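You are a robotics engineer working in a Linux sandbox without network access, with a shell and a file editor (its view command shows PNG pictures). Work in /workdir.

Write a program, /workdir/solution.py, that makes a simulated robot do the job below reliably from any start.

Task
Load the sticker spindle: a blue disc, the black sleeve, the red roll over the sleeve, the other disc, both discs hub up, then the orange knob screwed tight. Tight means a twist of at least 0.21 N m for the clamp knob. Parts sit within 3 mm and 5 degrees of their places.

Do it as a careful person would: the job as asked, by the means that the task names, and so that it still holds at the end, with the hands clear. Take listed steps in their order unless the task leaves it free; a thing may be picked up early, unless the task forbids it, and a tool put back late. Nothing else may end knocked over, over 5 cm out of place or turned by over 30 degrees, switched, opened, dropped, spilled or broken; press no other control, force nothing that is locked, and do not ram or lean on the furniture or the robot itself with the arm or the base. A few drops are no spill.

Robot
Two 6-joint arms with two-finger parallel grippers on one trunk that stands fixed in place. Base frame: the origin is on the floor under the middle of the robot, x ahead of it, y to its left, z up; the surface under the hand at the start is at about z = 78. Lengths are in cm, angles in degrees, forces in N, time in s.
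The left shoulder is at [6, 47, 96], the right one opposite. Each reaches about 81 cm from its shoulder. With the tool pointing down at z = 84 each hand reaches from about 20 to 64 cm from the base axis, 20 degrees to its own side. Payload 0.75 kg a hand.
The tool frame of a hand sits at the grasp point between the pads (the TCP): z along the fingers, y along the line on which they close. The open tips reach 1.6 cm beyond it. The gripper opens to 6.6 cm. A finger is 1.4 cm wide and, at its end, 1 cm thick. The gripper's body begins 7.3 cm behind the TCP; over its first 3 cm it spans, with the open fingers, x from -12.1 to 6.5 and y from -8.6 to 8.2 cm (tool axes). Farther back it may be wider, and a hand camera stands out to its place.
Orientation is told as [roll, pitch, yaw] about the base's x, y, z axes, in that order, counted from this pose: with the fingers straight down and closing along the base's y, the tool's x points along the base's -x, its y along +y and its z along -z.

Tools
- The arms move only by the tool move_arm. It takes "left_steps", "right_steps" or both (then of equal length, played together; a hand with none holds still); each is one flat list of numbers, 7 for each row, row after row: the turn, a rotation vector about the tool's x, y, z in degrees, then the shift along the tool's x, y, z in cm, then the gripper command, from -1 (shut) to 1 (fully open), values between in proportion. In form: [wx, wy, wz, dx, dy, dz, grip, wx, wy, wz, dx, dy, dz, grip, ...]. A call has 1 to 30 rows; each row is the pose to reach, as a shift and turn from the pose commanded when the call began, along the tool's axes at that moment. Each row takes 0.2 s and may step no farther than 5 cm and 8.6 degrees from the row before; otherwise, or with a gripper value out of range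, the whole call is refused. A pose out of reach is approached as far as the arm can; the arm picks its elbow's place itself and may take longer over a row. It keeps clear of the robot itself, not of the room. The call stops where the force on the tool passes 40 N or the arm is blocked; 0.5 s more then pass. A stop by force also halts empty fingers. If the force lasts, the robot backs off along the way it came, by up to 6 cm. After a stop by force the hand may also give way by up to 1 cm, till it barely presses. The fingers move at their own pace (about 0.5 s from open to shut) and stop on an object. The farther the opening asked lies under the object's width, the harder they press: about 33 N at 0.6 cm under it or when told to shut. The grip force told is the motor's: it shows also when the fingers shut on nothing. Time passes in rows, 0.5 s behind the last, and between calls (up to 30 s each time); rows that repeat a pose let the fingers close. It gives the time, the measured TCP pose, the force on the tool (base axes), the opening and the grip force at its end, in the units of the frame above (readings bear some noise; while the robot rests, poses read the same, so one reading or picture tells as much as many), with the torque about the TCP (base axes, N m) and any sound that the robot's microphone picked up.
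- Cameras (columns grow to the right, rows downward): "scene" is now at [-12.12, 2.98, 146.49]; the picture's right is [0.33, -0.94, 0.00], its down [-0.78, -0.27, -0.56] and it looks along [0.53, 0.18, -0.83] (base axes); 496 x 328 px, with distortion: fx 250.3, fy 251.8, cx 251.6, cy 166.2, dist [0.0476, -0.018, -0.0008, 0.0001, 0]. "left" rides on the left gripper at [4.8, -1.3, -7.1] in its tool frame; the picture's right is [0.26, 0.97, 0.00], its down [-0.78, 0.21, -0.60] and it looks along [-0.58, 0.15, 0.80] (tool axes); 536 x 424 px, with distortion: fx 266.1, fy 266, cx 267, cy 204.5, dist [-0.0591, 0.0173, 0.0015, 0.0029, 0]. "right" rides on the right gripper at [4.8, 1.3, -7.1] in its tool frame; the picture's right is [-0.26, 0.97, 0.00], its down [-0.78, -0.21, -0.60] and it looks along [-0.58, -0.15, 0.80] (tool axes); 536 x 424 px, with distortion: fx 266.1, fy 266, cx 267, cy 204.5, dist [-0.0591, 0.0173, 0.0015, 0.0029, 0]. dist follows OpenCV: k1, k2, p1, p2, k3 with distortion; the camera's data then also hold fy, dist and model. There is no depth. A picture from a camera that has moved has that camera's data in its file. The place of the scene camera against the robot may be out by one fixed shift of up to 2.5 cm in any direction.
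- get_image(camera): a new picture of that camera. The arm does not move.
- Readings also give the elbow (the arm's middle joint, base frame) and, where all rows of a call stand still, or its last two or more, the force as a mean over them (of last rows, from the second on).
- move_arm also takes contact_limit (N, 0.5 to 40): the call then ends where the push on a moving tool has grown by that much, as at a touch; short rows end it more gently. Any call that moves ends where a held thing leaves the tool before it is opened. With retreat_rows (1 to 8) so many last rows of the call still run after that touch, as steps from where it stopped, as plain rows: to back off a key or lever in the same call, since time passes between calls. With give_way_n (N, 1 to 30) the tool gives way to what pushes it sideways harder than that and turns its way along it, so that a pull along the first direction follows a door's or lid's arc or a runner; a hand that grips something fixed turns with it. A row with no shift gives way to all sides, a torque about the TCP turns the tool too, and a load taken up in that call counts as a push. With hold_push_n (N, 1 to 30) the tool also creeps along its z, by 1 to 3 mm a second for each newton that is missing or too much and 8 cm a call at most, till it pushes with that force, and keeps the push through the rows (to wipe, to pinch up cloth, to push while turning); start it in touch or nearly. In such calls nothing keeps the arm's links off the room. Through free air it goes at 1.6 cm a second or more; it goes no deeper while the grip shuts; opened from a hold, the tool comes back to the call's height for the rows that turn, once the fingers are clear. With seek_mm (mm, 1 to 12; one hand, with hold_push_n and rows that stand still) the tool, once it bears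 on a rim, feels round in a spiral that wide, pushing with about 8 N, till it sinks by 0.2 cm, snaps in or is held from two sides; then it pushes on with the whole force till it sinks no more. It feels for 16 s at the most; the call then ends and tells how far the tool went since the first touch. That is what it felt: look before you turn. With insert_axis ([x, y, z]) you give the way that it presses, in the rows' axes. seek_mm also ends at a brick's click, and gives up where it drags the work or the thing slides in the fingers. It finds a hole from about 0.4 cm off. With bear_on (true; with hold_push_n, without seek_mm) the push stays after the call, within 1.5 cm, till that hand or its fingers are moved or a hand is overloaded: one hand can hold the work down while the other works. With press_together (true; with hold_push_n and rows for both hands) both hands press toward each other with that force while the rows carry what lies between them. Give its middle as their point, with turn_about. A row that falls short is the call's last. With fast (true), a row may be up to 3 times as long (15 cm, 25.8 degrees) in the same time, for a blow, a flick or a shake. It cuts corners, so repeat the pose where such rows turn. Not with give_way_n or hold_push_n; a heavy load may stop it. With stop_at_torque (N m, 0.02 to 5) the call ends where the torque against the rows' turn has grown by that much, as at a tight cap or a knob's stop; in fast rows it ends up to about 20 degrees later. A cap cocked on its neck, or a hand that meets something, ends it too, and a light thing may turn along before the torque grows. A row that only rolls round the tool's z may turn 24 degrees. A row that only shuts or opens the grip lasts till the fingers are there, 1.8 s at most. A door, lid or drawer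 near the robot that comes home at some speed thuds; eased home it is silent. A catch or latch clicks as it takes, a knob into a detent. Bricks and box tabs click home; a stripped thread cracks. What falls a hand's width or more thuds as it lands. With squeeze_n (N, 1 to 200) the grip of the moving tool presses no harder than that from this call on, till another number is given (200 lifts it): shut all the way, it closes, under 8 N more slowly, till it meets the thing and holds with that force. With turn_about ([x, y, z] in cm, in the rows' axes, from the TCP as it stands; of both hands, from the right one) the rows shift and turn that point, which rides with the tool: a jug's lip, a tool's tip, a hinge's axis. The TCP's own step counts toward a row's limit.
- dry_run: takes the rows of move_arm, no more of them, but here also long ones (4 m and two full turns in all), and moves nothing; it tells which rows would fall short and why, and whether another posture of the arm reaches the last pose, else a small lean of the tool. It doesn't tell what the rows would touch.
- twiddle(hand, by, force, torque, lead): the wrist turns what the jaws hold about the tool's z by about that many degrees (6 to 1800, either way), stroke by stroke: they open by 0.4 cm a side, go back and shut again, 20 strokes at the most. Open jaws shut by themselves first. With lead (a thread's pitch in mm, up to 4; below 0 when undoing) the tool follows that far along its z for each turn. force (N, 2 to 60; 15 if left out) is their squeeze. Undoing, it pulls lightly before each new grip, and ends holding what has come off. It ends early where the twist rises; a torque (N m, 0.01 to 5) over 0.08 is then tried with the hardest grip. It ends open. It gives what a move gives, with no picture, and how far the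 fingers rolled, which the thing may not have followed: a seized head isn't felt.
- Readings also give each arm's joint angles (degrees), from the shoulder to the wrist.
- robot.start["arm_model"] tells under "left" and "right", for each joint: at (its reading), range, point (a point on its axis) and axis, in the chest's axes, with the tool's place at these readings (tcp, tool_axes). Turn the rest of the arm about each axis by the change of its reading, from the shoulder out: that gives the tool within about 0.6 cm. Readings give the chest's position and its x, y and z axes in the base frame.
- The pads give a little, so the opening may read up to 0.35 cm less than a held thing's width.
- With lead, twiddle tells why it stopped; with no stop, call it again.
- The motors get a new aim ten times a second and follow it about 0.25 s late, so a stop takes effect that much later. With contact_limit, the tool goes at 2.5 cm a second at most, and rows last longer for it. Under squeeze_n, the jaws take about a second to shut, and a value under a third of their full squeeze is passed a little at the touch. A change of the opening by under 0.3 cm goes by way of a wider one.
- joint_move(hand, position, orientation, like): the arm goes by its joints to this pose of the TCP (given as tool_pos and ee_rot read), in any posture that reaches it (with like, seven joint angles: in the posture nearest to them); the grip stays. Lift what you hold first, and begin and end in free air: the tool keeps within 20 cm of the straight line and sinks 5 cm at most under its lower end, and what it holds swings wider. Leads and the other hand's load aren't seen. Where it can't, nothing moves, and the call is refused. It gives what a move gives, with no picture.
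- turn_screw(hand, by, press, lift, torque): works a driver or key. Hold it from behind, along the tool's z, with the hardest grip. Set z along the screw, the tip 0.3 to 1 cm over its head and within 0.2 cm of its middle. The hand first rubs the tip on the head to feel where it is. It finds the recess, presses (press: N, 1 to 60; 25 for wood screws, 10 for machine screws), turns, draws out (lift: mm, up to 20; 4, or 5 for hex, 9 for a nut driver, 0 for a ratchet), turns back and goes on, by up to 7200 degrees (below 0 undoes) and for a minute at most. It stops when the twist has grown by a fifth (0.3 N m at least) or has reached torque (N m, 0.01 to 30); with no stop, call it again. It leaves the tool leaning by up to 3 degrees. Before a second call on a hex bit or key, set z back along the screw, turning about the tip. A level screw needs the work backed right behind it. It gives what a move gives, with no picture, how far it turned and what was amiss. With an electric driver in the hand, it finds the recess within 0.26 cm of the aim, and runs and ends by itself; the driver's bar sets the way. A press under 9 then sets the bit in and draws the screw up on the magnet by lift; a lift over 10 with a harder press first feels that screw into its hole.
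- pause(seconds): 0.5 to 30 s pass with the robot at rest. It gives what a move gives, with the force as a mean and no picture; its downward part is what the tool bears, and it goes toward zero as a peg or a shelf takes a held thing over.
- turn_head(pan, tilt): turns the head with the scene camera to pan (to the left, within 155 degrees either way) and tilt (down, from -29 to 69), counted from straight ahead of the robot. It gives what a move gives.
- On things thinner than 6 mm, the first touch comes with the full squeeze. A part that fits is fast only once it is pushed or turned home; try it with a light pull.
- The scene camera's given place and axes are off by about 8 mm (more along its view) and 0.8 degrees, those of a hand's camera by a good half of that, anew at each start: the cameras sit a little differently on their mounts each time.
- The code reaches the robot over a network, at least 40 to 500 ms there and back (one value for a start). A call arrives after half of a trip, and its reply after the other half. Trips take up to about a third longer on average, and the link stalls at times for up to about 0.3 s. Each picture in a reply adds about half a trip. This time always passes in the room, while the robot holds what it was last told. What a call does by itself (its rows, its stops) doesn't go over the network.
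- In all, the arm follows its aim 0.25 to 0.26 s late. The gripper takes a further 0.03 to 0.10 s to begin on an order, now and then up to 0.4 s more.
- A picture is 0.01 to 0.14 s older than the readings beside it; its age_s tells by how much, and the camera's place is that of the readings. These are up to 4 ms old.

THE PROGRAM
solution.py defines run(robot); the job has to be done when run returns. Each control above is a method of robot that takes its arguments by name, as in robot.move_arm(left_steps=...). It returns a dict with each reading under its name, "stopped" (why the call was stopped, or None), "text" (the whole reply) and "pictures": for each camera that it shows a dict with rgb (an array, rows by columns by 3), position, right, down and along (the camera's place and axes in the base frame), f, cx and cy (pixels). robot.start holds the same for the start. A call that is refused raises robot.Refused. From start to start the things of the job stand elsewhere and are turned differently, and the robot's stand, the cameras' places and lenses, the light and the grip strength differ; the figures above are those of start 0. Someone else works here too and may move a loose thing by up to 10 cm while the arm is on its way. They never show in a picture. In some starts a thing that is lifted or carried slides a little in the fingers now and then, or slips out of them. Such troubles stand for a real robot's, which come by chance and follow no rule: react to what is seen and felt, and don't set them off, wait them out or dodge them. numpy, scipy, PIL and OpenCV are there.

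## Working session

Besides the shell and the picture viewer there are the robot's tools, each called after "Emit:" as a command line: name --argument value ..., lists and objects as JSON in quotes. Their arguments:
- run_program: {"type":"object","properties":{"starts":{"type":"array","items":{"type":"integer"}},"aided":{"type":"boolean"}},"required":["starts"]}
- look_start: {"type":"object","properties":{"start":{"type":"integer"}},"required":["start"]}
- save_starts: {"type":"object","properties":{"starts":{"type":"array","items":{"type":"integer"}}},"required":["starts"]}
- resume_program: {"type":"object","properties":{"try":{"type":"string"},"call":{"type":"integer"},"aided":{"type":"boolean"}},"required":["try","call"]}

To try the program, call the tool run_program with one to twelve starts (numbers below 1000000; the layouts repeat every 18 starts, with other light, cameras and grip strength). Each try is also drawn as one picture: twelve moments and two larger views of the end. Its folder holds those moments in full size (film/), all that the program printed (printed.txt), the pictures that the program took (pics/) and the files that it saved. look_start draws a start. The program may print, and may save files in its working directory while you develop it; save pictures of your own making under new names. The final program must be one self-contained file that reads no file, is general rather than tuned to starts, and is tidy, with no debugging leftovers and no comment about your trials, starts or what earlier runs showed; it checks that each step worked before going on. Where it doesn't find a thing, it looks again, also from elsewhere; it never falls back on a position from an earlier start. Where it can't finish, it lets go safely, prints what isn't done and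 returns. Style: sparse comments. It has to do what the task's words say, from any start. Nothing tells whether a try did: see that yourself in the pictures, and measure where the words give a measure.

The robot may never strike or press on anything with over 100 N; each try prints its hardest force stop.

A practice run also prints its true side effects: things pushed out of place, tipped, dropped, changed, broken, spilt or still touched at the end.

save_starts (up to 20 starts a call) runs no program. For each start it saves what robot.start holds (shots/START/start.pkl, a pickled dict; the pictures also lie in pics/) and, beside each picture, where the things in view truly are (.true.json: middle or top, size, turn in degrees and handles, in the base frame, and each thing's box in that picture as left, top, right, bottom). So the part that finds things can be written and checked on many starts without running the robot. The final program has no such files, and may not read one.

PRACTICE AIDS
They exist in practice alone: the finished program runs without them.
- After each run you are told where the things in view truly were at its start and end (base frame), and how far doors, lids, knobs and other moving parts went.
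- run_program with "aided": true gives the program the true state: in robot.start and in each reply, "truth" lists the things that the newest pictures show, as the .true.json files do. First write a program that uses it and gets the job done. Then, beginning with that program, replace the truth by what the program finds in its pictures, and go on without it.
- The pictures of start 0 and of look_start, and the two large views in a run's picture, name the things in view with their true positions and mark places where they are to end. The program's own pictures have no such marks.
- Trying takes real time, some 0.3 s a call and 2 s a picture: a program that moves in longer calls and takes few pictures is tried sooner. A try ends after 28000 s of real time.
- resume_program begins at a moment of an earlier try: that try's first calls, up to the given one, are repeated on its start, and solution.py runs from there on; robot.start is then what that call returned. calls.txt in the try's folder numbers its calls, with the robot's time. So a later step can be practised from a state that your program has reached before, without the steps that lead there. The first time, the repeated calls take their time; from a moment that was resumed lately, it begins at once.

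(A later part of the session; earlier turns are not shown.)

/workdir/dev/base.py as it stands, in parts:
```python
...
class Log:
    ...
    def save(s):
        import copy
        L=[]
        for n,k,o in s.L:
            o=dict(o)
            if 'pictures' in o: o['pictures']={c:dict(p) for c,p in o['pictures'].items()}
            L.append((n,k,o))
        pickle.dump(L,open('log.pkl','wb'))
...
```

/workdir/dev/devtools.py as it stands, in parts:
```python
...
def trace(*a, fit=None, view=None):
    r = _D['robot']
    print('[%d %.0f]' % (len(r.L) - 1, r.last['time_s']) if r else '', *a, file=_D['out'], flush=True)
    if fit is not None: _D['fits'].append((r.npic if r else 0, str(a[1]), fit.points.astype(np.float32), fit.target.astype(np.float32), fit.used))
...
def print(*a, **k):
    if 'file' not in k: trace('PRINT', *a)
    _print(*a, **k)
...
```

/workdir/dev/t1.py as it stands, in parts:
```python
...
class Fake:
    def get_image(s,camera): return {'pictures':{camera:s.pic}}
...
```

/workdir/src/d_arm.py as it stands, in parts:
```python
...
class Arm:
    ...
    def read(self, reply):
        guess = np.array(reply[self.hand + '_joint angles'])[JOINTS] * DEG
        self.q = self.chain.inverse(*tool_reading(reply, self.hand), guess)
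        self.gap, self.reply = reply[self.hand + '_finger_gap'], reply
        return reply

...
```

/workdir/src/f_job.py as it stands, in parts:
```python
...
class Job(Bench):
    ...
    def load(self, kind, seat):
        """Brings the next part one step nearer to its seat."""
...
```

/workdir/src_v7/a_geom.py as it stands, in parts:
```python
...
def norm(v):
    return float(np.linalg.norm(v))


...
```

View /tmp/m143.png

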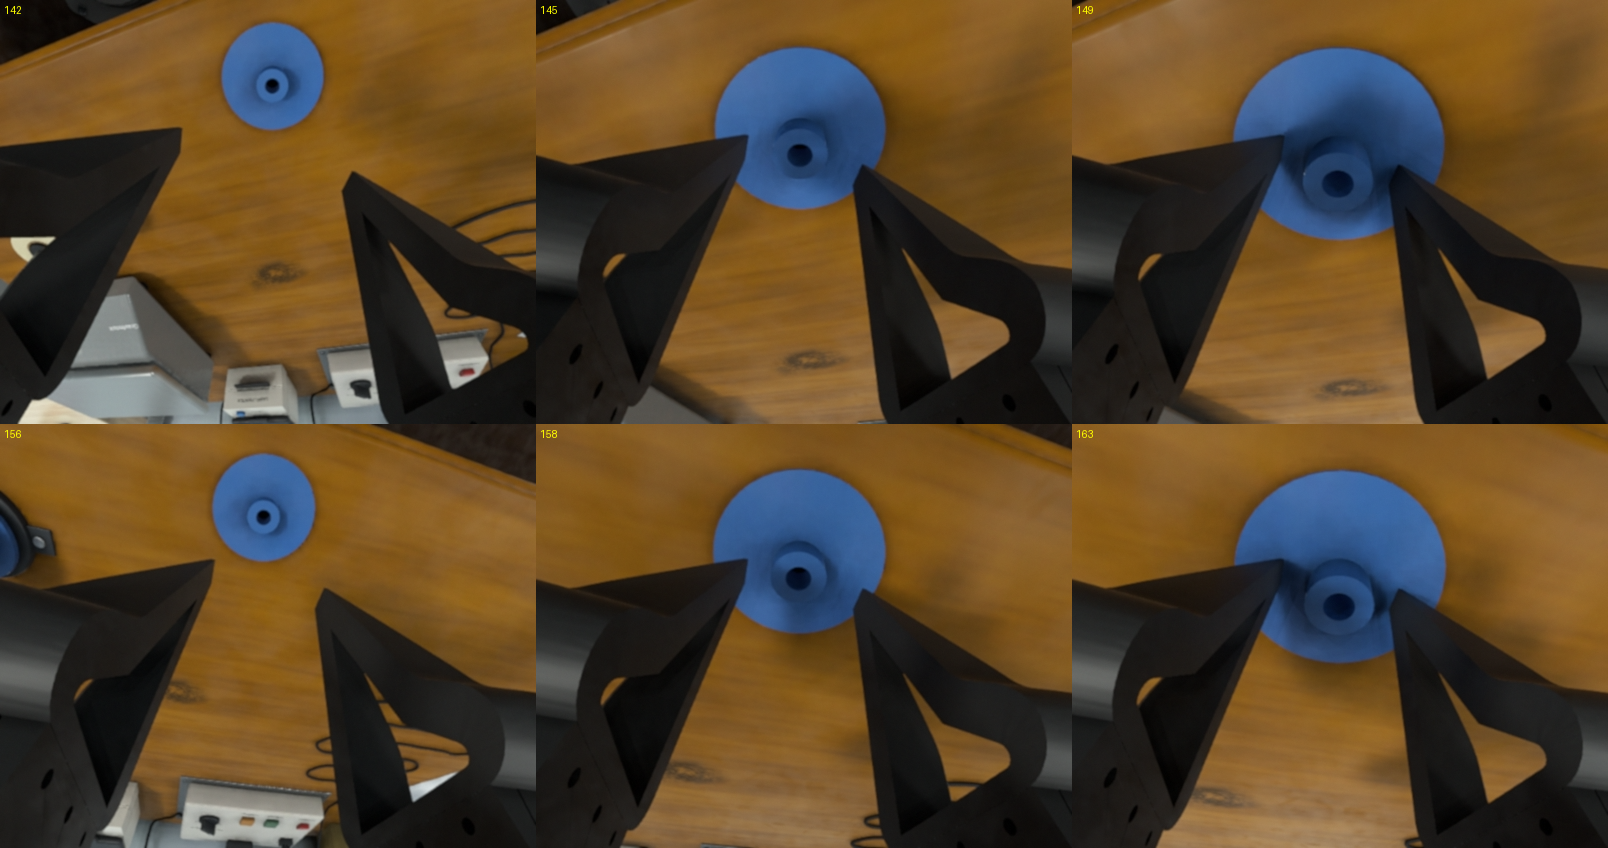

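Emit:
run_program --starts '[143]'

```text
start 143: the program ran to its end; ended at 336 s after 229 calls; force stops 0; side effects: none; picture: runs/038_start143/film.png
truly, at the start (base frame, cm): guide disc middle [30.4, 36.0, 78.9], turned 39.0 degrees; core sleeve middle [36.7, -5.6, 80.2], turned 167.0 degrees; sticker roll middle [43.5, 1.7, 80.8], turned 45.0 degrees; guide disc middle [43.2, 33.1, 78.9], turned -14.0 degrees; clamp knob middle [32.2, 3.1, 78.9], turned -10.0 degrees; parcel scale tare button middle [52.6, -5.0, 84.4], slid to -0.0 (shut 0.0, open 0.2); parcel scale middle [64.5, 1.0, 97.0], turned -90.0 degrees
truly, at the end (base frame, cm): guide disc middle [37.2, 12.5, 86.5], turned 24.0 degrees; sticker roll middle [37.3, 12.6, 82.6], turned 48.0 degrees; guide disc middle [37.2, 12.5, 80.3], turned -44.0 degrees; clamp knob middle [37.2, 12.5, 88.3], turned -110.0 degrees
truly, parts that move: parcel scale tare button slides from 0 (shut) to 2 (open) mm: -0 at the start, -0 to -0 on the way, -0 at the end; mode dial turns from -40 (shut) to 40 (open) degrees: -40 at the start, -40 to -40 on the way, -40 at the end; undo key slides from 0 (shut) to 3 (open) mm: -0 at the start, -0 to -0 on the way, -0 at the end; print key slides from 0 (shut) to 3 (open) mm: -0 at the start, -0 to -0 on the way, -0 at the end; feed key slides from 0 (shut) to 3 (open) mm: -0 at the start, -0 to -0 on the way, -0 at the end
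The spindle is loaded and the knob is tight.
```

```bash
cd /workdir && cat > solution.py <<'E'
def run(robot):
    print(robot.start['text'])
    print('STOPPED', robot.start.get('stopped'))
E
```

```text
(no output)
```

Emit:
resume_program --try "037_start143" --call 126

```text
start 143: the program ran to its end; ended at 165 s after 0 calls; force stops 0; side effects: none; picture: runs/039_start143/film.png
truly, at the start (base frame, cm): guide disc middle [30.4, 36.0, 78.9], turned 39.0 degrees; core sleeve middle [36.7, -5.6, 80.2], turned 167.0 degrees; sticker roll middle [43.5, 1.7, 80.8], turned 45.0 degrees; guide disc middle [43.2, 33.1, 78.9], turned -14.0 degrees; clamp knob middle [32.2, 3.1, 78.9], turned -10.0 degrees; parcel scale tare button middle [52.6, -5.0, 84.4], slid to -0.0 (shut 0.0, open 0.2); parcel scale middle [64.5, 1.0, 97.0], turned -90.0 degrees
truly, at the end (base frame, cm): guide disc middle [30.4, 36.0, 78.9], turned 39.0 degrees; core sleeve middle [37.3, 12.5, 83.4], turned 179.0 degrees; sticker roll middle [37.4, 12.5, 82.6], turned 59.0 degrees; guide disc middle [37.3, 12.5, 80.3], turned -39.0 degrees; clamp knob middle [32.2, 3.1, 78.9], turned -10.0 degrees
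truly, parts that move: parcel scale tare button slides from 0 (shut) to 2 (open) mm: -0 at the start, -0 to -0 on the way, -0 at the end; mode dial turns from -40 (shut) to 40 (open) degrees: -40 at the start, -40 to -40 on the way, -40 at the end; undo key slides from 0 (shut) to 3 (open) mm: -0 at the start, -0 to -0 on the way, -0 at the end; print key slides from 0 (shut) to 3 (open) mm: -0 at the start, -0 to -0 on the way, -0 at the end; feed key slides from 0 (shut) to 3 (open) mm: -0 at the start, -0 to -0 on the way, -0 at the end
time_s: 165.4
left_tool_pos: [31.25, 35.19, 82.05]
left_ee_rot: [1.5, -2.6, -35.0]
left_wrist_force: [0.0, 0.9, 1.5]
left_mean force: [0.3, 0.15, 2.86]
left_ft_torque: [-0.04, 0.01, 0.0]
left_finger_gap: 0.0
left_grasp_force: 26.1
left_joint angles: [25.8, 4.3, 0.0, 137.2, -1.9, 35.7, -7.7]
left_elbow: [13.5, 43.67, 125.47]
right_tool_pos: [18.33, -31.14, 105.05]
right_ee_rot: [3.7, 0.8, 47.6]
right_wrist_force: [-0.4, 0.4, 0.2]
right_mean force: [-0.02, 0.19, -0.02]
right_ft_torque: [-0.03, -0.03, -0.01]
right_finger_gap: 6.6
right_grasp_force: 0.0
right_joint angles: [48.5, -29.7, 0.0, 119.8, 3.7, 90.7, 0.9]
right_elbow: [-0.34, -54.3, 125.14]
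left joints allow a turn about the tool's z of: [160.0, -180.0]
chest position: [0.0, -0.0, 95.99]
chest axes: [[1.0, 0.0, 0.0], [0.0, 1.0, 0.0], [0.0, 0.0, 1.0]]
head pan, tilt: [0.1, 50.0]
STOPPED None
```

Emit:
resume_program --try "037_start143" --call 124

```text
start 143: the program ran to its end; ended at 164 s after 0 calls; force stops 0; side effects: none; picture: runs/040_start143/film.png
truly, at the start (base frame, cm): guide disc middle [30.4, 36.0, 78.9], turned 39.0 degrees; core sleeve middle [36.7, -5.6, 80.2], turned 167.0 degrees; sticker roll middle [43.5, 1.7, 80.8], turned 45.0 degrees; guide disc middle [43.2, 33.1, 78.9], turned -14.0 degrees; clamp knob middle [32.2, 3.1, 78.9], turned -10.0 degrees; parcel scale tare button middle [52.6, -5.0, 84.4], slid to -0.0 (shut 0.0, open 0.2); parcel scale middle [64.5, 1.0, 97.0], turned -90.0 degrees
truly, at the end (base frame, cm): guide disc middle [30.4, 36.0, 78.9], turned 39.0 degrees; core sleeve middle [37.3, 12.5, 83.4], turned 179.0 degrees; sticker roll middle [37.4, 12.5, 82.6], turned 59.0 degrees; guide disc middle [37.3, 12.5, 80.3], turned -39.0 degrees; clamp knob middle [32.2, 3.1, 78.9], turned -10.0 degrees
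truly, parts that move: parcel scale tare button slides from 0 (shut) to 2 (open) mm: -0 at the start, -0 to -0 on the way, -0 at the end; mode dial turns from -40 (shut) to 40 (open) degrees: -40 at the start, -40 to -40 on the way, -40 at the end; undo key slides from 0 (shut) to 3 (open) mm: -0 at the start, -0 to -0 on the way, -0 at the end; print key slides from 0 (shut) to 3 (open) mm: -0 at the start, -0 to -0 on the way, -0 at the end; feed key slides from 0 (shut) to 3 (open) mm: -0 at the start, -0 to -0 on the way, -0 at the end
time_s: 163.6
left_tool_pos: [31.33, 35.19, 82.1]
left_ee_rot: [1.5, -2.7, -35.0]
left_wrist_force: [1.2, 0.6, 2.6]
left_ft_torque: [0.09, 0.14, 0.02]
left_finger_gap: 4.38
left_grasp_force: 0.0
left_joint angles: [25.8, 4.3, 0.0, 137.1, -1.9, 35.8, -7.8]
left_elbow: [13.29, 43.34, 125.65]
right_tool_pos: [18.34, -31.12, 105.04]
right_ee_rot: [3.7, 0.8, 47.6]
right_wrist_force: [0.6, 0.8, -0.2]
right_ft_torque: [-0.02, 0.01, 0.02]
right_finger_gap: 6.6
right_grasp_force: 0.1
right_joint angles: [48.5, -29.7, 0.0, 119.8, 3.7, 90.7, 0.9]
right_elbow: [-0.37, -54.23, 124.74]
left joints allow a turn about the tool's z of: [160.0, -180.0]
chest position: [0.0, -0.0, 95.99]
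chest axes: [[1.0, 0.0, 0.0], [0.0, 1.0, 0.0], [0.0, 0.0, 1.0]]
head pan, tilt: [0.1, 50.0]
STOPPED None
```

Emit:
resume_program --try "037_start143" --call 123

```text
start 143: the program ran to its end; ended at 163 s after 0 calls; force stops 0; side effects: none; picture: runs/041_start143/film.png
truly, at the start (base frame, cm): guide disc middle [30.4, 36.0, 78.9], turned 39.0 degrees; core sleeve middle [36.7, -5.6, 80.2], turned 167.0 degrees; sticker roll middle [43.5, 1.7, 80.8], turned 45.0 degrees; guide disc middle [43.2, 33.1, 78.9], turned -14.0 degrees; clamp knob middle [32.2, 3.1, 78.9], turned -10.0 degrees; parcel scale tare button middle [52.6, -5.0, 84.4], slid to -0.0 (shut 0.0, open 0.2); parcel scale middle [64.5, 1.0, 97.0], turned -90.0 degrees
truly, at the end (base frame, cm): guide disc middle [30.4, 36.0, 78.9], turned 39.0 degrees; core sleeve middle [37.3, 12.5, 83.4], turned 179.0 degrees; sticker roll middle [37.4, 12.5, 82.6], turned 59.0 degrees; guide disc middle [37.3, 12.5, 80.3], turned -39.0 degrees; clamp knob middle [32.2, 3.1, 78.9], turned -10.0 degrees
truly, parts that move: parcel scale tare button slides from 0 (shut) to 2 (open) mm: -0 at the start, -0 to -0 on the way, -0 at the end; mode dial turns from -40 (shut) to 40 (open) degrees: -40 at the start, -40 to -40 on the way, -40 at the end; undo key slides from 0 (shut) to 3 (open) mm: -0 at the start, -0 to -0 on the way, -0 at the end; print key slides from 0 (shut) to 3 (open) mm: -0 at the start, -0 to -0 on the way, -0 at the end; feed key slides from 0 (shut) to 3 (open) mm: -0 at the start, -0 to -0 on the way, -0 at the end
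time_s: 162.6
left_tool_pos: [31.22, 35.19, 82.37]
left_ee_rot: [1.3, -2.4, -35.0]
left_wrist_force: [1.3, 0.9, 2.6]
left_ft_torque: [0.09, 0.14, 0.04]
left_finger_gap: 4.38
left_grasp_force: 0.0
left_joint angles: [25.7, 3.9, 0.0, 136.9, -1.5, 36.8, -8.1]
left_elbow: [13.09, 43.44, 125.65]
right_tool_pos: [18.34, -31.12, 105.04]
right_ee_rot: [3.7, 0.8, 47.6]
right_wrist_force: [0.6, 0.8, -0.2]
right_ft_torque: [-0.02, 0.01, 0.02]
right_finger_gap: 6.6
right_grasp_force: 0.1
right_joint angles: [48.5, -29.7, 0.0, 119.8, 3.7, 90.7, 0.9]
right_elbow: [-0.37, -54.23, 124.74]
left joints allow a turn about the tool's z of: [160.0, -180.0]
chest position: [0.0, -0.0, 95.99]
chest axes: [[1.0, 0.0, 0.0], [0.0, 1.0, 0.0], [0.0, 0.0, 1.0]]
head pan, tilt: [0.1, 50.0]
STOPPED None
```

```bash
cd /workdir && cp dev/final_3.py solution.py
```

```text
(no output)
```

```bash
cd /workdir && cat > solution.py <<'E'
def run(robot):
    print('\n'.join(l for l in robot.start['text'].split('\n') if not l.startswith('right') and 'chest' not in l))
    print('STOPPED', robot.start.get('stopped'))
    robot.get_image(camera='left')
    robot.turn_head(pan=38, tilt=52)
    robot.get_image(camera='scene')
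E
```

```text
(no output)
```

Emit:
resume_program --try "037_start143" --call 126

```text
start 143: the program ran to its end; ended at 167 s after 3 calls; force stops 0; side effects: none; picture: runs/042_start143/film.png
truly, at the start (base frame, cm): guide disc middle [30.4, 36.0, 78.9], turned 39.0 degrees; core sleeve middle [36.7, -5.6, 80.2], turned 167.0 degrees; sticker roll middle [43.5, 1.7, 80.8], turned 45.0 degrees; guide disc middle [43.2, 33.1, 78.9], turned -14.0 degrees; clamp knob middle [32.2, 3.1, 78.9], turned -10.0 degrees; parcel scale tare button middle [52.6, -5.0, 84.4], slid to -0.0 (shut 0.0, open 0.2); parcel scale middle [64.5, 1.0, 97.0], turned -90.0 degrees
truly, at the end (base frame, cm): guide disc middle [30.4, 36.0, 78.9], turned 39.0 degrees; core sleeve middle [37.3, 12.5, 83.4], turned 179.0 degrees; sticker roll middle [37.4, 12.5, 82.6], turned 59.0 degrees; guide disc middle [37.3, 12.5, 80.3], turned -39.0 degrees; clamp knob middle [32.2, 3.1, 78.9], turned -10.0 degrees
truly, parts that move: parcel scale tare button slides from 0 (shut) to 2 (open) mm: -0 at the start, -0 to -0 on the way, -0 at the end
time_s: 165.4
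left_tool_pos: [31.25, 35.19, 82.05]
left_ee_rot: [1.5, -2.6, -35.0]
left_wrist_force: [0.0, 0.9, 1.5]
left_mean force: [0.3, 0.15, 2.86]
left_ft_torque: [-0.04, 0.01, 0.0]
left_finger_gap: 0.0
left_grasp_force: 26.1
left_joint angles: [25.8, 4.3, 0.0, 137.2, -1.9, 35.7, -7.7]
left_elbow: [13.5, 43.67, 125.47]
left joints allow a turn about the tool's z of: [160.0, -180.0]
head pan, tilt: [0.1, 50.0]
STOPPED None
```

Emit:
resume_program --try "037_start143" --call 128

```text
start 143: the program ran to its end; ended at 169 s after 3 calls; force stops 0; side effects: none; picture: runs/043_start143/film.png
truly, at the start (base frame, cm): guide disc middle [30.4, 36.0, 78.9], turned 39.0 degrees; core sleeve middle [36.7, -5.6, 80.2], turned 167.0 degrees; sticker roll middle [43.5, 1.7, 80.8], turned 45.0 degrees; guide disc middle [43.2, 33.1, 78.9], turned -14.0 degrees; clamp knob middle [32.2, 3.1, 78.9], turned -10.0 degrees; parcel scale tare button middle [52.6, -5.0, 84.4], slid to -0.0 (shut 0.0, open 0.2); parcel scale middle [64.5, 1.0, 97.0], turned -90.0 degrees
truly, at the end (base frame, cm): guide disc middle [30.4, 36.0, 78.9], turned 39.0 degrees; core sleeve middle [37.3, 12.5, 83.4], turned 179.0 degrees; sticker roll middle [37.4, 12.5, 82.6], turned 59.0 degrees; guide disc middle [37.3, 12.5, 80.3], turned -39.0 degrees; clamp knob middle [32.2, 3.1, 78.9], turned -10.0 degrees
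truly, parts that move: parcel scale tare button slides from 0 (shut) to 2 (open) mm: -0 at the start, -0 to -0 on the way, -0 at the end
time_s: 167.6
left_tool_pos: [31.21, 35.19, 82.01]
left_ee_rot: [1.5, -2.5, -35.0]
left_wrist_force: [-0.5, 1.9, 1.4]
left_mean force: [-0.43, 0.76, 2.5]
left_ft_torque: [-0.05, -0.01, -0.01]
left_finger_gap: 4.28
left_grasp_force: 0.1
left_joint angles: [25.9, 4.4, 0.0, 137.2, -1.9, 35.7, -7.7]
left_elbow: [13.5, 43.67, 125.47]
left joints allow a turn about the tool's z of: [160.0, -180.0]
head pan, tilt: [0.1, 50.0]
STOPPED None
```

Emit:
resume_program --try "037_start143" --call 129

```text
start 143: the program ran to its end; ended at 172 s after 3 calls; force stops 0; side effects: none; picture: runs/044_start143/film.png
truly, at the start (base frame, cm): guide disc middle [30.4, 36.0, 78.9], turned 39.0 degrees; core sleeve middle [36.7, -5.6, 80.2], turned 167.0 degrees; sticker roll middle [43.5, 1.7, 80.8], turned 45.0 degrees; guide disc middle [43.2, 33.1, 78.9], turned -14.0 degrees; clamp knob middle [32.2, 3.1, 78.9], turned -10.0 degrees; parcel scale tare button middle [52.6, -5.0, 84.4], slid to -0.0 (shut 0.0, open 0.2); parcel scale middle [64.5, 1.0, 97.0], turned -90.0 degrees
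truly, at the end (base frame, cm): guide disc middle [30.4, 36.0, 78.9], turned 39.0 degrees; core sleeve middle [37.3, 12.5, 83.4], turned 179.0 degrees; sticker roll middle [37.4, 12.5, 82.6], turned 59.0 degrees; guide disc middle [37.3, 12.5, 80.3], turned -39.0 degrees; clamp knob middle [32.2, 3.1, 78.9], turned -10.0 degrees
truly, parts that move: parcel scale tare button slides from 0 (shut) to 2 (open) mm: -0 at the start, -0 to -0 on the way, -0 at the end
time_s: 170.2
left_tool_pos: [30.84, 35.88, 94.73]
left_ee_rot: [2.7, -1.6, -33.8]
left_wrist_force: [1.3, 0.2, -5.9]
left_ft_torque: [-0.05, -0.18, 0.01]
left_finger_gap: 4.27
left_grasp_force: 0.0
left_joint angles: [25.9, -13.1, 0.0, 126.5, -2.7, 64.7, -6.8]
left_elbow: [4.99, 47.34, 126.75]
left joints allow a turn about the tool's z of: [160.0, -180.0]
head pan, tilt: [0.1, 50.0]
STOPPED None
```

```bash
cd /workdir && cp dev/final_3.py solution.py; ls runs/04[2-4]*/pics
```

```text
runs/042_start143/pics:
153_left.json
153_left.png
155_scene.json
155_scene.png

runs/043_start143/pics:
155_left.json
155_left.png
157_scene.json
157_scene.png

runs/044_start143/pics:
156_left.json
156_left.png
158_scene.json
158_scene.png
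```

```bash
cd /workdir && python - <<'E'
from PIL import Image, ImageDraw
fs=['runs/042_start143/pics/153_left.png','runs/043_start143/pics/155_left.png']
W=Image.new('RGB',(2*804,636))
for i,f in enumerate(fs):
    im=Image.open(f).convert('RGB').resize((804,636))
    W.paste(im,(i*804,0))
W.save('/tmp/m143.png')
E
cat > solution.py <<'E'
def run(robot):
    print('\n'.join(l for l in robot.start['text'].split('\n') if not l.startswith('right') and 'chest' not in l))
    print('STOPPED', robot.start.get('stopped'))
E
```

```text
(no output)
```

View /tmp/m143.png

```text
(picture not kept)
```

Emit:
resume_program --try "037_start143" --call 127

```text
start 143: the program ran to its end; ended at 166 s after 0 calls; force stops 0; side effects: none; picture: runs/045_start143/film.png
truly, at the start (base frame, cm): guide disc middle [30.4, 36.0, 78.9], turned 39.0 degrees; core sleeve middle [36.7, -5.6, 80.2], turned 167.0 degrees; sticker roll middle [43.5, 1.7, 80.8], turned 45.0 degrees; guide disc middle [43.2, 33.1, 78.9], turned -14.0 degrees; clamp knob middle [32.2, 3.1, 78.9], turned -10.0 degrees; parcel scale tare button middle [52.6, -5.0, 84.4], slid to -0.0 (shut 0.0, open 0.2); parcel scale middle [64.5, 1.0, 97.0], turned -90.0 degrees
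truly, at the end (base frame, cm): guide disc middle [30.4, 36.0, 78.9], turned 39.0 degrees; core sleeve middle [37.3, 12.5, 83.4], turned 179.0 degrees; sticker roll middle [37.4, 12.5, 82.6], turned 59.0 degrees; guide disc middle [37.3, 12.5, 80.3], turned -39.0 degrees; clamp knob middle [32.2, 3.1, 78.9], turned -10.0 degrees
truly, parts that move: parcel scale tare button slides from 0 (shut) to 2 (open) mm: -0 at the start, -0 to -0 on the way, -0 at the end
time_s: 166.4
left_tool_pos: [31.23, 35.2, 82.03]
left_ee_rot: [1.5, -2.6, -35.0]
left_wrist_force: [-0.1, 1.0, 1.4]
left_mean force: [-0.08, 0.02, 2.51]
left_ft_torque: [-0.04, 0.01, 0.0]
left_finger_gap: 0.0
left_grasp_force: 26.1
left_joint angles: [25.8, 4.4, 0.0, 137.2, -1.9, 35.7, -7.7]
left_elbow: [13.5, 43.67, 125.47]
left joints allow a turn about the tool's z of: [160.0, -180.0]
head pan, tilt: [0.1, 50.0]
STOPPED None
```

Emit:
resume_program --try "037_start143" --call 190

```text
start 143: the program ran to its end; ended at 242 s after 0 calls; force stops 0; side effects: none; picture: runs/046_start143/film.png
truly, at the start (base frame, cm): guide disc middle [30.4, 36.0, 78.9], turned 39.0 degrees; core sleeve middle [36.7, -5.6, 80.2], turned 167.0 degrees; sticker roll middle [43.5, 1.7, 80.8], turned 45.0 degrees; guide disc middle [43.2, 33.1, 78.9], turned -14.0 degrees; clamp knob middle [32.2, 3.1, 78.9], turned -10.0 degrees; parcel scale tare button middle [52.6, -5.0, 84.4], slid to -0.0 (shut 0.0, open 0.2); parcel scale middle [64.5, 1.0, 97.0], turned -90.0 degrees
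truly, at the end (base frame, cm): guide disc middle [30.4, 36.0, 78.9], turned 39.0 degrees; core sleeve middle [37.3, 12.5, 83.4], turned 179.0 degrees; sticker roll middle [37.4, 12.5, 82.6], turned 59.0 degrees; guide disc middle [37.3, 12.5, 80.3], turned -39.0 degrees; clamp knob middle [32.2, 3.1, 78.9], turned -10.0 degrees; parcel scale tare button middle [52.6, -5.0, 84.4], slid to -0.0 (shut 0.0, open 0.2); parcel scale middle [64.5, 1.0, 97.0], turned -90.0 degrees
truly, parts that move: parcel scale tare button slides from 0 (shut) to 2 (open) mm: -0 at the start, -0 to -0 on the way, -0 at the end
time_s: 241.7
left_tool_pos: [37.34, 12.14, 92.29]
left_ee_rot: [3.3, -1.7, -50.4]
left_wrist_force: [-1.2, 3.1, 0.0]
left_ft_torque: [-0.07, -0.08, -0.02]
left_finger_gap: 4.57
left_grasp_force: 0.0
left_joint angles: [49.4, 23.8, 0.0, 83.3, -3.5, 71.2, 0.1]
left_elbow: [17.29, 33.64, 121.15]
left joints allow a turn about the tool's z of: [170.0, -170.0]
head pan, tilt: [0.1, 50.0]
STOPPED None
```

```bash
cd /workdir && cp dev/final_3.py solution.py; sed -n 176,250p runs/037_start143/calls.txt | tr '\n' ';'
```

```text
176 228.8 s move_arm;177 229.8 s move_arm;178 230.8 s move_arm;179 230.9 s get_image;180 233.3 s move_arm;181 233.4 s get_image;182 234.5 s move_arm;183 234.6 s get_image;184 235.9 s move_arm;185 237.3 s move_arm;186 238.9 s move_arm;187 240.1 s move_arm;188 240.2 s get_image;189 242.1 s move_arm;190 244.1 s move_arm;191 246.3 s move_arm;192 247.3 s move_arm;193 248.3 s move_arm;194 249.1 s move_arm;195 250.9 s move_arm;196 255.5 s move_arm;197 256.5 s move_arm;198 260.1 s move_arm;199 261.1 s move_arm;200 262.1 s move_arm;201 263.1 s move_arm;202 263.8 s move_arm;203 265.4 s move_arm;204 270.0 s move_arm;205 271.2 s move_arm;206 274.9 s move_arm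;207 275.9 s move_arm;208 276.9 s move_arm;209 277.7 s move_arm;210 279.3 s move_arm;211 283.9 s move_arm;212 285.1 s move_arm;213 288.6 s move_arm;214 289.4 s move_arm;215 291.0 s move_arm;216 296.1 s move_arm;217 297.1 s move_arm;218 300.7 s move_arm;219 301.5 s move_arm;220 303.3 s move_arm;221 307.9 s move_arm;222 309.1 s move_arm;223 312.6 s move_arm;224 313.7 s move_arm;225 314.6 s move_arm;226 315.4 s move_arm;227 317.0 s move_arm;228 321.8 s move_arm;229 323.0 s move_arm;230 326.6 s move_arm;231 327.4 s move_arm;232 329.0 s move_arm;233 333.6 s move_arm;234 334.6 s move_arm;235 335.6 s move_arm;236 336.6 s move_arm;237 337.8 s move_arm;238 338.8 s move_arm;239 339.8 s move_arm;240 340.7 s move_arm;241 341.8 s move_arm;242 342.9 s move_arm;243 344.1 s move_arm;244 345.5 s move_arm;245 351.6 s move_arm;246 352.7 s move_arm;247 352.8 s get_image;248 354.1 s move_arm;249 356.7 s move_arm;
```

```bash
cd /workdir && grep -l "passed its limit" runs/*/trace.txt; cat > /tmp/gripf.py <<'E'
import pickle,glob,numpy as np,sys
from multiprocessing import Pool
def one(f):
    try: L=pickle.load(open(f,'rb'))
    except Exception as e: return []
    out=[]
    for i,(n,k,o) in enumerate(L):
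        if n=='move_arm' and k.get('squeeze_n')==200:
            h='left' if 'left_steps' in k else 'right'
            prev=[x for x in L[:i] if h+'_wrist_force' in x[2]][-1][2]
            if prev[h+'_finger_gap']-o[h+'_finger_gap']<.5 and not o['stopped']: continue
            out.append((f.split('/')[1],i,h,o[h+'_finger_gap'],np.array(prev[h+'_wrist_force']),np.array(o[h+'_wrist_force']),np.array(o[h+'_tool_pos']),np.array(o[h+'_tool_pos'])-prev[h+'_tool_pos'],o['stopped']))
    return out
fs=sorted(glob.glob('runs/02[0-6]*/log.pkl')+glob.glob('runs/03[58]*/log.pkl'))
print(len(fs))
with Pool(4) as p: R=[r for x in p.map(one,fs) for r in x]
np.set_printoptions(precision=1,suppress=True)
R.sort(key=lambda r:-np.linalg.norm(r[5]))
print(len(R),np.percentile([np.linalg.norm(r[5]) for r in R],[50,75,90,97,100]))
for r in R[:25]: print(*r)
E
python /tmp/gripf.py
```

```text
runs/014_start48/trace.txt
runs/016_start3/trace.txt
runs/022_start2/trace.txt
runs/026_start6/trace.txt
runs/031_start11/trace.txt
runs/031_start14/trace.txt
runs/032_start11/trace.txt
42
239 [ 6.3  9.1 11.8 15.1 30. ]
022_start9 272 left 2.63 [-6.7  9.5 24. ] [-8.8 13.8 25.2] [37.9 11.7 80.4] [-0.2  0.2 -0.3] None
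026_start14 106 left 5.48 [-9.2 11.   1.3] [-11.7  12.    1.2] [53.1 -4.8 82.8] [ 0. -0.  0.] None
022_start3 114 left 2.21 [ 9.2 -5.7 -1.9] [13.9 -8.9  0.2] [45.5  1.1 80.8] [ 0.   0.1 -0.1] None
026_start6 121 left 5.56 [ 5.6 -9.1 -2.4] [  8.2 -13.9  -0.2] [39.1  0.2 81.9] [-0.  0.  0.] None
024_start80 73 right 2.25 [ 6.2  5.6 -2.5] [11.8 10.5  3.1] [48.6 -3.6 81.4] [-0.  0.  0.] None
035_start43 180 right 2.66 [-12.7  -9.7   0.6] [-12.5  -9.9   0.3] [50.  -8.7 79.8] [ 0.1 -0.   0. ] None
022_start5 206 right 2.25 [ -5.6 -12.4   2.9] [ -4.9 -14.8   2.2] [32.9 14.2 80.3] [0.1 0.1 0.1] None
035_start61 171 right 2.64 [2.1 1.6 2.5] [10.3  7.2  8.5] [49.9 -8.5 79.7] [-0.1 -0.  -0.3] None
023_start11 59 left 2.31 [ 5.5 -3.3 -1.5] [11.8 -9.1  1.5] [51.3 11.2 81.1] [-0.  0. -0.] None
024_start79 172 right 2.65 [-11.5  -9.4   1.3] [11.1  9.6  2.7] [50.  -8.6 79.9] [0.  0.1 0. ] None
026_start8 74 right 2.28 [12.7 12.2 -2.3] [10.5  9.8 -0.4] [48.7 -3.7 81.5] [ 0. -0.  0.] None
022_start2 103 left 2.27 [ 1.3 -1.2  2.7] [-11.3   8.4   2.8] [54.1 15.7 79.8] [ 0.   0.  -0.1] None
023_start13 160 left 2.62 [-2.5  6.9  1.9] [-5.  13.2  1.4] [27.1 -6.4 79.8] [-0. -0. -0.] None
024_start78 63 left 2.31 [ 5.6 -6.7 -2.4] [-6.7 11.8 -0.2] [45.  -7.7 81.6] [-0.  0.  0.] None
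024_start86 99 left 5.51 [ 10.6 -12.7  -1.4] [-9.1  9.7 -0.7] [53.  -4.6 82.5] [-0.  -0.   0.1] None
022_start3 139 right 2.23 [-3.9 -9.7  0.7] [ -4.3 -12.4   1. ] [27.7  4.  81.3] [0.1 0.1 0. ] None
022_start9 294 left 2.69 [ 0.7 -1.1  2.9] [ 3.1 -1.7 12.6] [40.7 17.2 80. ] [ 0. -0. -0.] None
026_start14 124 left 5.42 [-10.7  12.8   1.4] [-9.3  9.2  0.3] [53.1 -4.7 82.4] [ 0.1 -0.   0. ] None
022_start1 155 right 5.48 [1.5 0.8 3.2] [ 2.7  3.  12.4] [ 44.2 -20.7  82.1] [ 0. -0. -0.] None
026_start8 122 right 5.41 [2.1 2.2 2.5] [ 7.1  3.9 10.2] [ 48.1 -11.9  82.2] [ 0.   0.  -0.1] None
026_start11 63 left 2.34 [ 9.8 -7.7 -1.4] [ 9.5 -8.5 -0.7] [51.3 11.3 80.8] [-0.1 -0.  -0.1] None
025_start82 100 right 5.46 [-11.4  -9.7   0.1] [-9.6 -8.4  0.5] [53.  -5.1 82.3] [ 0.1 -0.1  0. ] None
035_start25 33 right 2.3 [ -7.4 -13.5   0.7] [ -6.4 -11.    0.5] [34.8  5.9 80.3] [0. 0. 0.] None
025_start74 100 left 5.38 [-1.6  1.2  2.9] [-7.3  9.8  2.5] [43.2 -5.6 81.4] [ 0. -0. -0.] None
022_start3 168 right 5.38 [1.6 1.9 3.8] [ 3.   3.9 10.5] [ 35.2 -16.1  82.5] [-0. -0. -0.] None
```

```bash
cd /workdir && for r in 014_start48 016_start3 022_start2 026_start6; do echo == $r; grep -B7 -A4 "passed its limit" runs/$r/trace.txt | cut -c1-190; done
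```

```text
== 014_start48
[200 289]   lower 2.38 [ 0.23 -0.14  3.31] [0.1, -1.2, 13.7] None
[201 290]   lower 2.38 [ 0.25 -0.19  3.29] [-1.9, 3.1, 19.1] None
[202 291]   lower 2.38 [ 0.24 -0.19  3.29] [-6.9, 10.9, 18.1] None
[203 293]   lower 2.38 [ 0.22 -0.24  3.27] [-1.0, 2.8, 26.5] None
[204 294]   lower 1.78 [ 0.26 -0.35  3.15] [-9.6, 13.3, 29.7] None
[205 296]   lower 1.78 [ 0.32 -0.44  2.98] [-7.6, 13.4, 32.0] None
[206 298]   lower 1.78 [ 0.31 -0.39  2.91] [0.4, 1.7, 35.2] None
[207 299] STOP stopped in row 4 (left hand): the force on the tool passed its limit a ['stops so far: 1, the hardest at 40 N']
[207 299]   lower 1.78 [-0.12  0.17  0.63] [-0.4, -0.6, 1.0] stopped in row 4 (left hand): the force on the tool passed its limit at 40 N (the readings are from after the stop); the commande
[207 299] PRINT Trying again: the roll sticks on the spindle
[211 304] in hand roll q 0.23 cover 0.83 [0.6  0.   4.63] [-0.75 -0.03 -0.36] [ -0.08 -10.99   0.  ] gap 5.38
[211 304] PRINT Stopped: the roll is not in the hand as it should be
[214 307] in hand roll q 0.24 cover 0.81 [0.11 0.   4.25] [-1.24 -0.03 -0.74] [ -0.28 -17.44   0.04] gap 5.38
== 016_start3
[154 293] right disc fitted q 0.85 cover 0.45 [-0.04  0.15 -0.06]
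[154 293] right sleeve fitted q 1.00 cover 0.69 [-0.03  0.1  -0.05]
[154 293] right roll fallen q 0.20 cover 1.00 [ 0.22 -0.44  0.38]
[154 293] right roll fallen q 0.23 cover 1.00 [ 0.01 -0.83  0.51]
[154 293] astray roll q 0.95 cover 1.00 [37.12 -8.   78.96] [-0.04 -0.41  0.91] gap -0.10 colour 0.76
[154 293] right disc loose q 1.00 cover 0.73 [-0.05  0.14 -0.08]
[156 299] STOP stopped in row 9 (right hand): the force on the tool changed by as muc []
[159 305] STOP stopped in row 3 (right hand): the force on the tool passed its limit  ['stops so far: 1, the hardest at 40 N']
[161 306] in hand roll q 0.26 cover 0.94 [1.05 0.97 5.29] [-0.24 -0.05 -0.16] [-0.44  6.16 -0.1 ] gap 6.59
[161 306] AGAIN roll
[161 306] route roll 0.00 right [  0. 150.  60.] None
[165 313] right disc fitted q 0.60 cover 0.71 [-0.03 -0.02  0.02]
== 022_start2
[390 518] stroke 320 level 9.59 twist 0.003 2.63 [-0.04 -0.   11.44]
[396 532] stroke 319 level 9.50 twist 0.047 2.67 [ 0.06  0.03 11.49]
[405 547] stroke 319 level 9.41 twist 0.012 2.7 [ 0.08 -0.04 11.42]
[414 563] stroke 319 level 9.32 twist 0.025 2.63 [ 0.15 -0.05 11.29]
[423 579] STOP stopped in row 18 (left hand): the torque grew by the amount asked; th []
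[423 579] stroke 247 level 9.26 twist -0.095 2.68 [ 0.16 -0.06 11.34]
[427 583] cinch [0.   0.25 0.32 0.35] 0.03 31.7
[429 585] STOP stopped in row 4 (left hand): the force on the tool passed its limit a ['stops so far: 1, the hardest at 40 N']
[429 585] PRINT Trying again: the left arm was stopped on its way up
[432 588] STOP stopped in row 3 (left hand): the force on the tool passed its limit a ['stops so far: 2, the hardest at 40 N']
[432 588] PRINT Trying again: the left arm was stopped on its way up
[434 591] STOP stopped in row 3 (left hand): the force on the tool passed its limit a ['stops so far: 3, the hardest at 40 N']
[434 591] PRINT Trying again: the left arm was stopped on its way up
[441 600] left disc fitted q 0.90 cover 0.42 [-0.06  0.03  0.12]
[441 600] left disc fitted q 0.89 cover 1.00 [-0.05  0.01  0.03]
[441 600] astray knob q 1.00 cover 1.00 [48.    7.2  87.92] [-0.01  0.    1.  ] gap 9.79 colour 0.93
== 026_start6
[26 56] left disc loose q 1.00 cover 1.00 [-0.18 -0.05  0.06]
[26 56] left sleeve loose q 0.68 cover 0.53 [-0.18 -0.17 -0.03]
[26 56] left disc loose q 1.00 cover 0.82 [-0.23 -0.13  0.09]
[28 60] left spindle loose q 0.79 cover 0.45 [ 0.04 -0.04  0.13]
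[28 60] left disc loose q 0.97 cover 0.88 [0.02 0.01 0.1 ]
[28 60] left disc loose q 1.00 cover 0.25 [ 0.02 -0.06  0.14]
[32 65] in hand disc q 0.96 cover 0.84 [ 0.08 -0.03  2.05] [-0.16 -0.04 -0.08] [-0.41 -0.46  0.  ] gap 4.39
[33 66] STOP stopped in row 1 (left hand): the force on the tool passed its limit a ['stops so far: 1, the hardest at 40 N']
[35 68] in hand disc q 0.94 cover 0.71 [0.07 0.01 2.05] [-0.01  0.01 -0.01] [-0.27 -0.46  0.  ] gap 2.23
[37 71] in hand disc q 0.94 cover 0.71 [0.07 0.01 2.05] [-0.  0.  0.] [-0.25 -0.46  0.  ] gap 2.23
[39 74] in hand disc q 0.93 cover 0.71 [0.06 0.01 2.06] [-0.01  0.01  0.01] [-0.26 -0.32  0.  ] gap 2.23
[41 76] in hand disc q 0.93 cover 0.71 [0.06 0.01 2.05] [-0.  0. -0.] [-0.29 -0.39  0.  ] gap 2.23
```

```bash
cd /workdir && python - <<'E'
import glob,re,numpy as np,pickle
np.set_printoptions(precision=2,suppress=True,linewidth=200)
rows={}
for f in sorted(glob.glob('runs/02[3-9]*/trace.txt')+glob.glob('runs/03*/trace.txt')):
    L=open(f).read().split('\n')
    for i,l in enumerate(L):
        m=re.match(r'\[(\d+) \d+\] in hand (\w+) q (\S+) cover \S+ \[(.*?)\] \[(.*?)\] \[(.*?)\] gap (\S+)',l)
        if m and float(m[7])>{'disc':4,'sleeve':4,'roll':6.3,'knob':4.3}[m[2]] and float(m[3])>.7:
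            rows.setdefault(m[2],[]).append((np.array(m[4].split(),float),np.array(m[5].split(),float),f.split('/')[1],int(m[1])))
for k,v in rows.items():
    z=np.array([r[0] for r in v]); print(k,len(v),'z pct',np.percentile(z[:,2],[0,2,10,25,50,75,90,98,100]),'y',np.percentile(z[:,1],[0,10,50,90,100]))
v=sorted(rows['disc'],key=lambda r:r[0][2])
for r in v[:14]:
    try:
        L=pickle.load(open(f'runs/{r[2]}/log.pkl','rb')); n,k,o=L[r[3]+1]; h='left' if 'left_steps' in k else 'right'; p=L[r[3]-1][2]
        print(r[0],r[2],r[3],p[h+'_wrist_force'],o[h+'_wrist_force'],o[h+'_finger_gap'],np.array(o[h+'_tool_pos'])-p[h+'_tool_pos'],str(o['stopped'])[:60])
    except Exception as e: print(r[0],r[2],e)
L=pickle.load(open('runs/026_start6/log.pkl','rb'))
for i in range(29,35):
    n,k,o=L[i]; print(i,n,{a:b for a,b in k.items() if 'steps' not in a},o.get('left_tool_pos'),o.get('left_ee_rot'),o.get('left_wrist_force'),o.get('left_finger_gap'),o.get('stopped'))
E
```

```text
disc 138 z pct [2.04 2.04 2.08 2.12 2.26 2.38 2.47 2.55 2.65] y [-0.17 -0.07  0.    0.1   0.18]
sleeve 78 z pct [2.87 2.94 2.98 3.1  3.17 3.26 3.35 3.46 3.51] y [-0.24 -0.09 -0.01  0.08  0.17]
roll 114 z pct [-0.69 -0.55  3.78  4.07  4.15  4.28  4.43  4.49  4.51] y [-0.54 -0.08  0.01  0.1   0.17]
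knob 168 z pct [0.02 0.28 0.68 0.85 1.85 2.12 2.32 2.41 3.02] y [-0.64 -0.12  0.01  0.13  0.3 ]
[ 0.64 -0.02  2.04] 025_start75 132 [6.7, -5.5, -2.8] [6.4, -5.0, 1.1] 2.28 [-0.04  0.05  0.01] None
[ 0.15 -0.02  2.04] 025_start82 37 [-1.5, -2.8, 3.4] [-4.0, -7.8, 1.0] 2.25 [0.01 0.04 0.02] None
[0.34 0.01 2.04] 029_start10 31 [3.7, 8.9, -3.3] [4.2, 9.3, 0.8] 2.26 [ 0.   -0.07  0.04] None
[ 0.16 -0.01  2.04] 033_start23 30 [1.5, 1.4, 6.5] [2.2, 2.9, 11.3] 2.27 [-0.01 -0.01  0.  ] None
[ 0.24 -0.03  2.05] 023_start13 30 [0.8, 0.5, 2.1] [3.7, -2.1, 10.6] 2.27 [ 0.02 -0.01 -0.03] None
[ 0.08 -0.03  2.05] 026_start6 32 [1.8, -1.2, 3.3] [-1.8, 2.2, 1.1] 2.23 [-0.02  0.01  0.01] stopped in row 1 (left hand): the force on the tool passed i
[0.15 0.03 2.05] 029_start6 37 [1.4, -1.6, 3.6] [-3.6, 1.3, 5.6] 2.21 [0. 0. 0.] None
[ 0.25 -0.07  2.06] 024_start78 158 [6.3, -3.8, -2.7] [-0.8, 0.7, 0.1] 2.26 [0.02 0.01 0.02] None
[0.35 0.15 2.06] 024_start86 303 [-6.4, 0.6, 1.3] [-3.0, 0.7, -0.4] 2.25 [ 0.05 -0.01  0.02] None
[0.14 0.02 2.06] 029_start5 30 [-3.3, -7.2, 3.7] [-1.5, -2.9, 2.4] 2.26 [0.03 0.11 0.02] None
[ 0.68 -0.03  2.07] 026_start12 30 [7.1, -6.2, -2.5] [6.1, -4.4, -0.1] 2.29 [-0.01  0.02  0.02] None
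[0.44 0.03 2.07] 032_start7 32 [7.9, 14.1, -1.8] [4.0, 7.9, -0.3] 2.28 [-0.08 -0.09  0.03] None
[ 0.18 -0.1   2.08] 026_start11 30 [0.9, -1.9, 10.1] [2.7, -1.9, 8.2] 2.27 [0.05 0.   0.04] None
[ 0.21 -0.17  2.08] 031_start11 30 [1.7, -0.7, 4.8] [-2.2, 4.7, 3.1] 2.25 [-0.02 -0.02  0.01] None
29 move_arm {} [30.69, 25.2, 81.62] [1.8, -1.4, -47.7] [1.3, -1.3, 2.8] 4.39 None
30 move_arm {'contact_limit': 15} [30.56, 25.24, 80.23] [1.6, -1.0, -47.5] [0.9, -1.4, 3.6] 4.39 None
31 move_arm {} [30.61, 25.12, 79.93] [1.6, -1.6, -47.6] [1.8, -1.2, 3.3] 4.39 None
32 get_image {'camera': 'left'} None None None None None
33 move_arm {'squeeze_n': 200} [30.59, 25.13, 79.94] [1.6, -1.6, -47.8] [-1.8, 2.2, 1.1] 2.23 stopped in row 1 (left hand): the force on the tool passed its limit at 40 N (the readings are from after the stop); the commanded pose is now the measured one
34 move_arm {} [30.56, 25.23, 83.83] [1.8, -1.1, -47.4] [-0.3, 0.3, -5.4] 2.23 None
```

```bash
cd /workdir && python - <<'E'
import glob,re,numpy as np
np.set_printoptions(precision=2,suppress=True,linewidth=200)
z=[]
for f in sorted(glob.glob('runs/02[3-9]*/trace.txt')+glob.glob('runs/03*/trace.txt')):
    for l in open(f):
        m=re.match(r'\[(\d+) \d+\] in hand (knob) q (\S+) cover \S+ \[(.*?)\] \[(.*?)\] \[(.*?)\] gap (\S+)',l)
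        if m and float(m[7])>4.3:
            z.append(np.array(m[4].split(),float)); break
z=np.array(z); print(len(z),np.sort(z[:,2]))
E
grep -n "def approach" -A42 src/f_job.py
```

```text
58 [0.14 1.74 1.75 1.79 1.82 1.83 1.83 1.84 1.85 1.85 1.87 1.88 1.89 1.9  1.91 1.92 1.92 1.93 1.96 1.97 1.97 1.97 1.98 1.98 2.04 2.05 2.06 2.07 2.07 2.07 2.07 2.08 2.1  2.11 2.11 2.11 2.12 2.13 2.14
 2.16 2.19 2.2  2.21 2.22 2.23 2.26 2.27 2.28 2.31 2.32 2.33 2.34 2.34 2.35 2.36 2.36 2.38 2.41]
356:    def approach(self, arm, part, lean, yaw):
357-        """Brings the open fingers round a part and gives its pose between them; None if it is elsewhere."""
358-        kind, planned, axis = part.kind, part.middle, part.axes[:, 2]
359-        p, R = gripping(kind, part.foot, part.axes, lean, yaw)
360-        point, way = planned_hold(kind, lean)[0], UP if part.toppled else axis
361-        above = ((part.foot - p) @ way - lowest(kind, -axis if part.toppled else -UP) + 2) * way
362-
363-        def in_place():
364-            return norm(part.middle - planned) < 1 and part.axes[:, 2] @ axis > .98
365-
366-        self.travel(arm, p + above + UP, R)
367-        arm.opening = approach_opening(kind)
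368-        self.look(arm, part)
369-        if not in_place() or clearance(p, R, arm.opening, self.obstacles(part), self.table - .2) < .1:
370-            return None
371-        if arm.line(part.foot - R @ point + above + UP, R, pace=1.) or part not in self.look(arm, part):
372-            part.seen = False
373-            return None
374-        if not in_place():
375-            return None
376-        foot, R = part.latest, align(axis, part.axes[:, 2]) @ R
377-        p = foot - R @ point
378-        if arm.margin(p, R) < DEG:
379-            return None
380-        arm.settle(p + above, R, point, .25, 2)
381-        if not arm.ease(p + .3 * way, R):
382-            raise Trouble(f'the fingers met something above the {kind}')
383-        arm.settle(p, R, point, .13, 3)
384-        p, R = arm.pose()
385-        hold = self.in_tool(arm, part, ((foot - p) @ R, R.T @ part.axes))
386-        return (hold[0], R.T @ part.axes) if hold is not None and norm(hold[0] - point) < .6 else None
387-
388-    def pinches(self, arm, part):
389-        return abs(arm.gap + .12 - GRIP_WIDTH[part.kind]) < .3
390-
391-    def pick(self, arm, part, lean, yaw):
392-        """Takes a part and lifts it; False if that has to be done afresh."""
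393-        planned = gripping(part.kind, part.foot, part.axes, lean, yaw)
394-        hold = self.approach(arm, part, lean, yaw)
395-        if hold is None:
396-            arm.mishaps.append(planned)
397-            return False
398-        arm.grip(0, squeeze_n=200)
```

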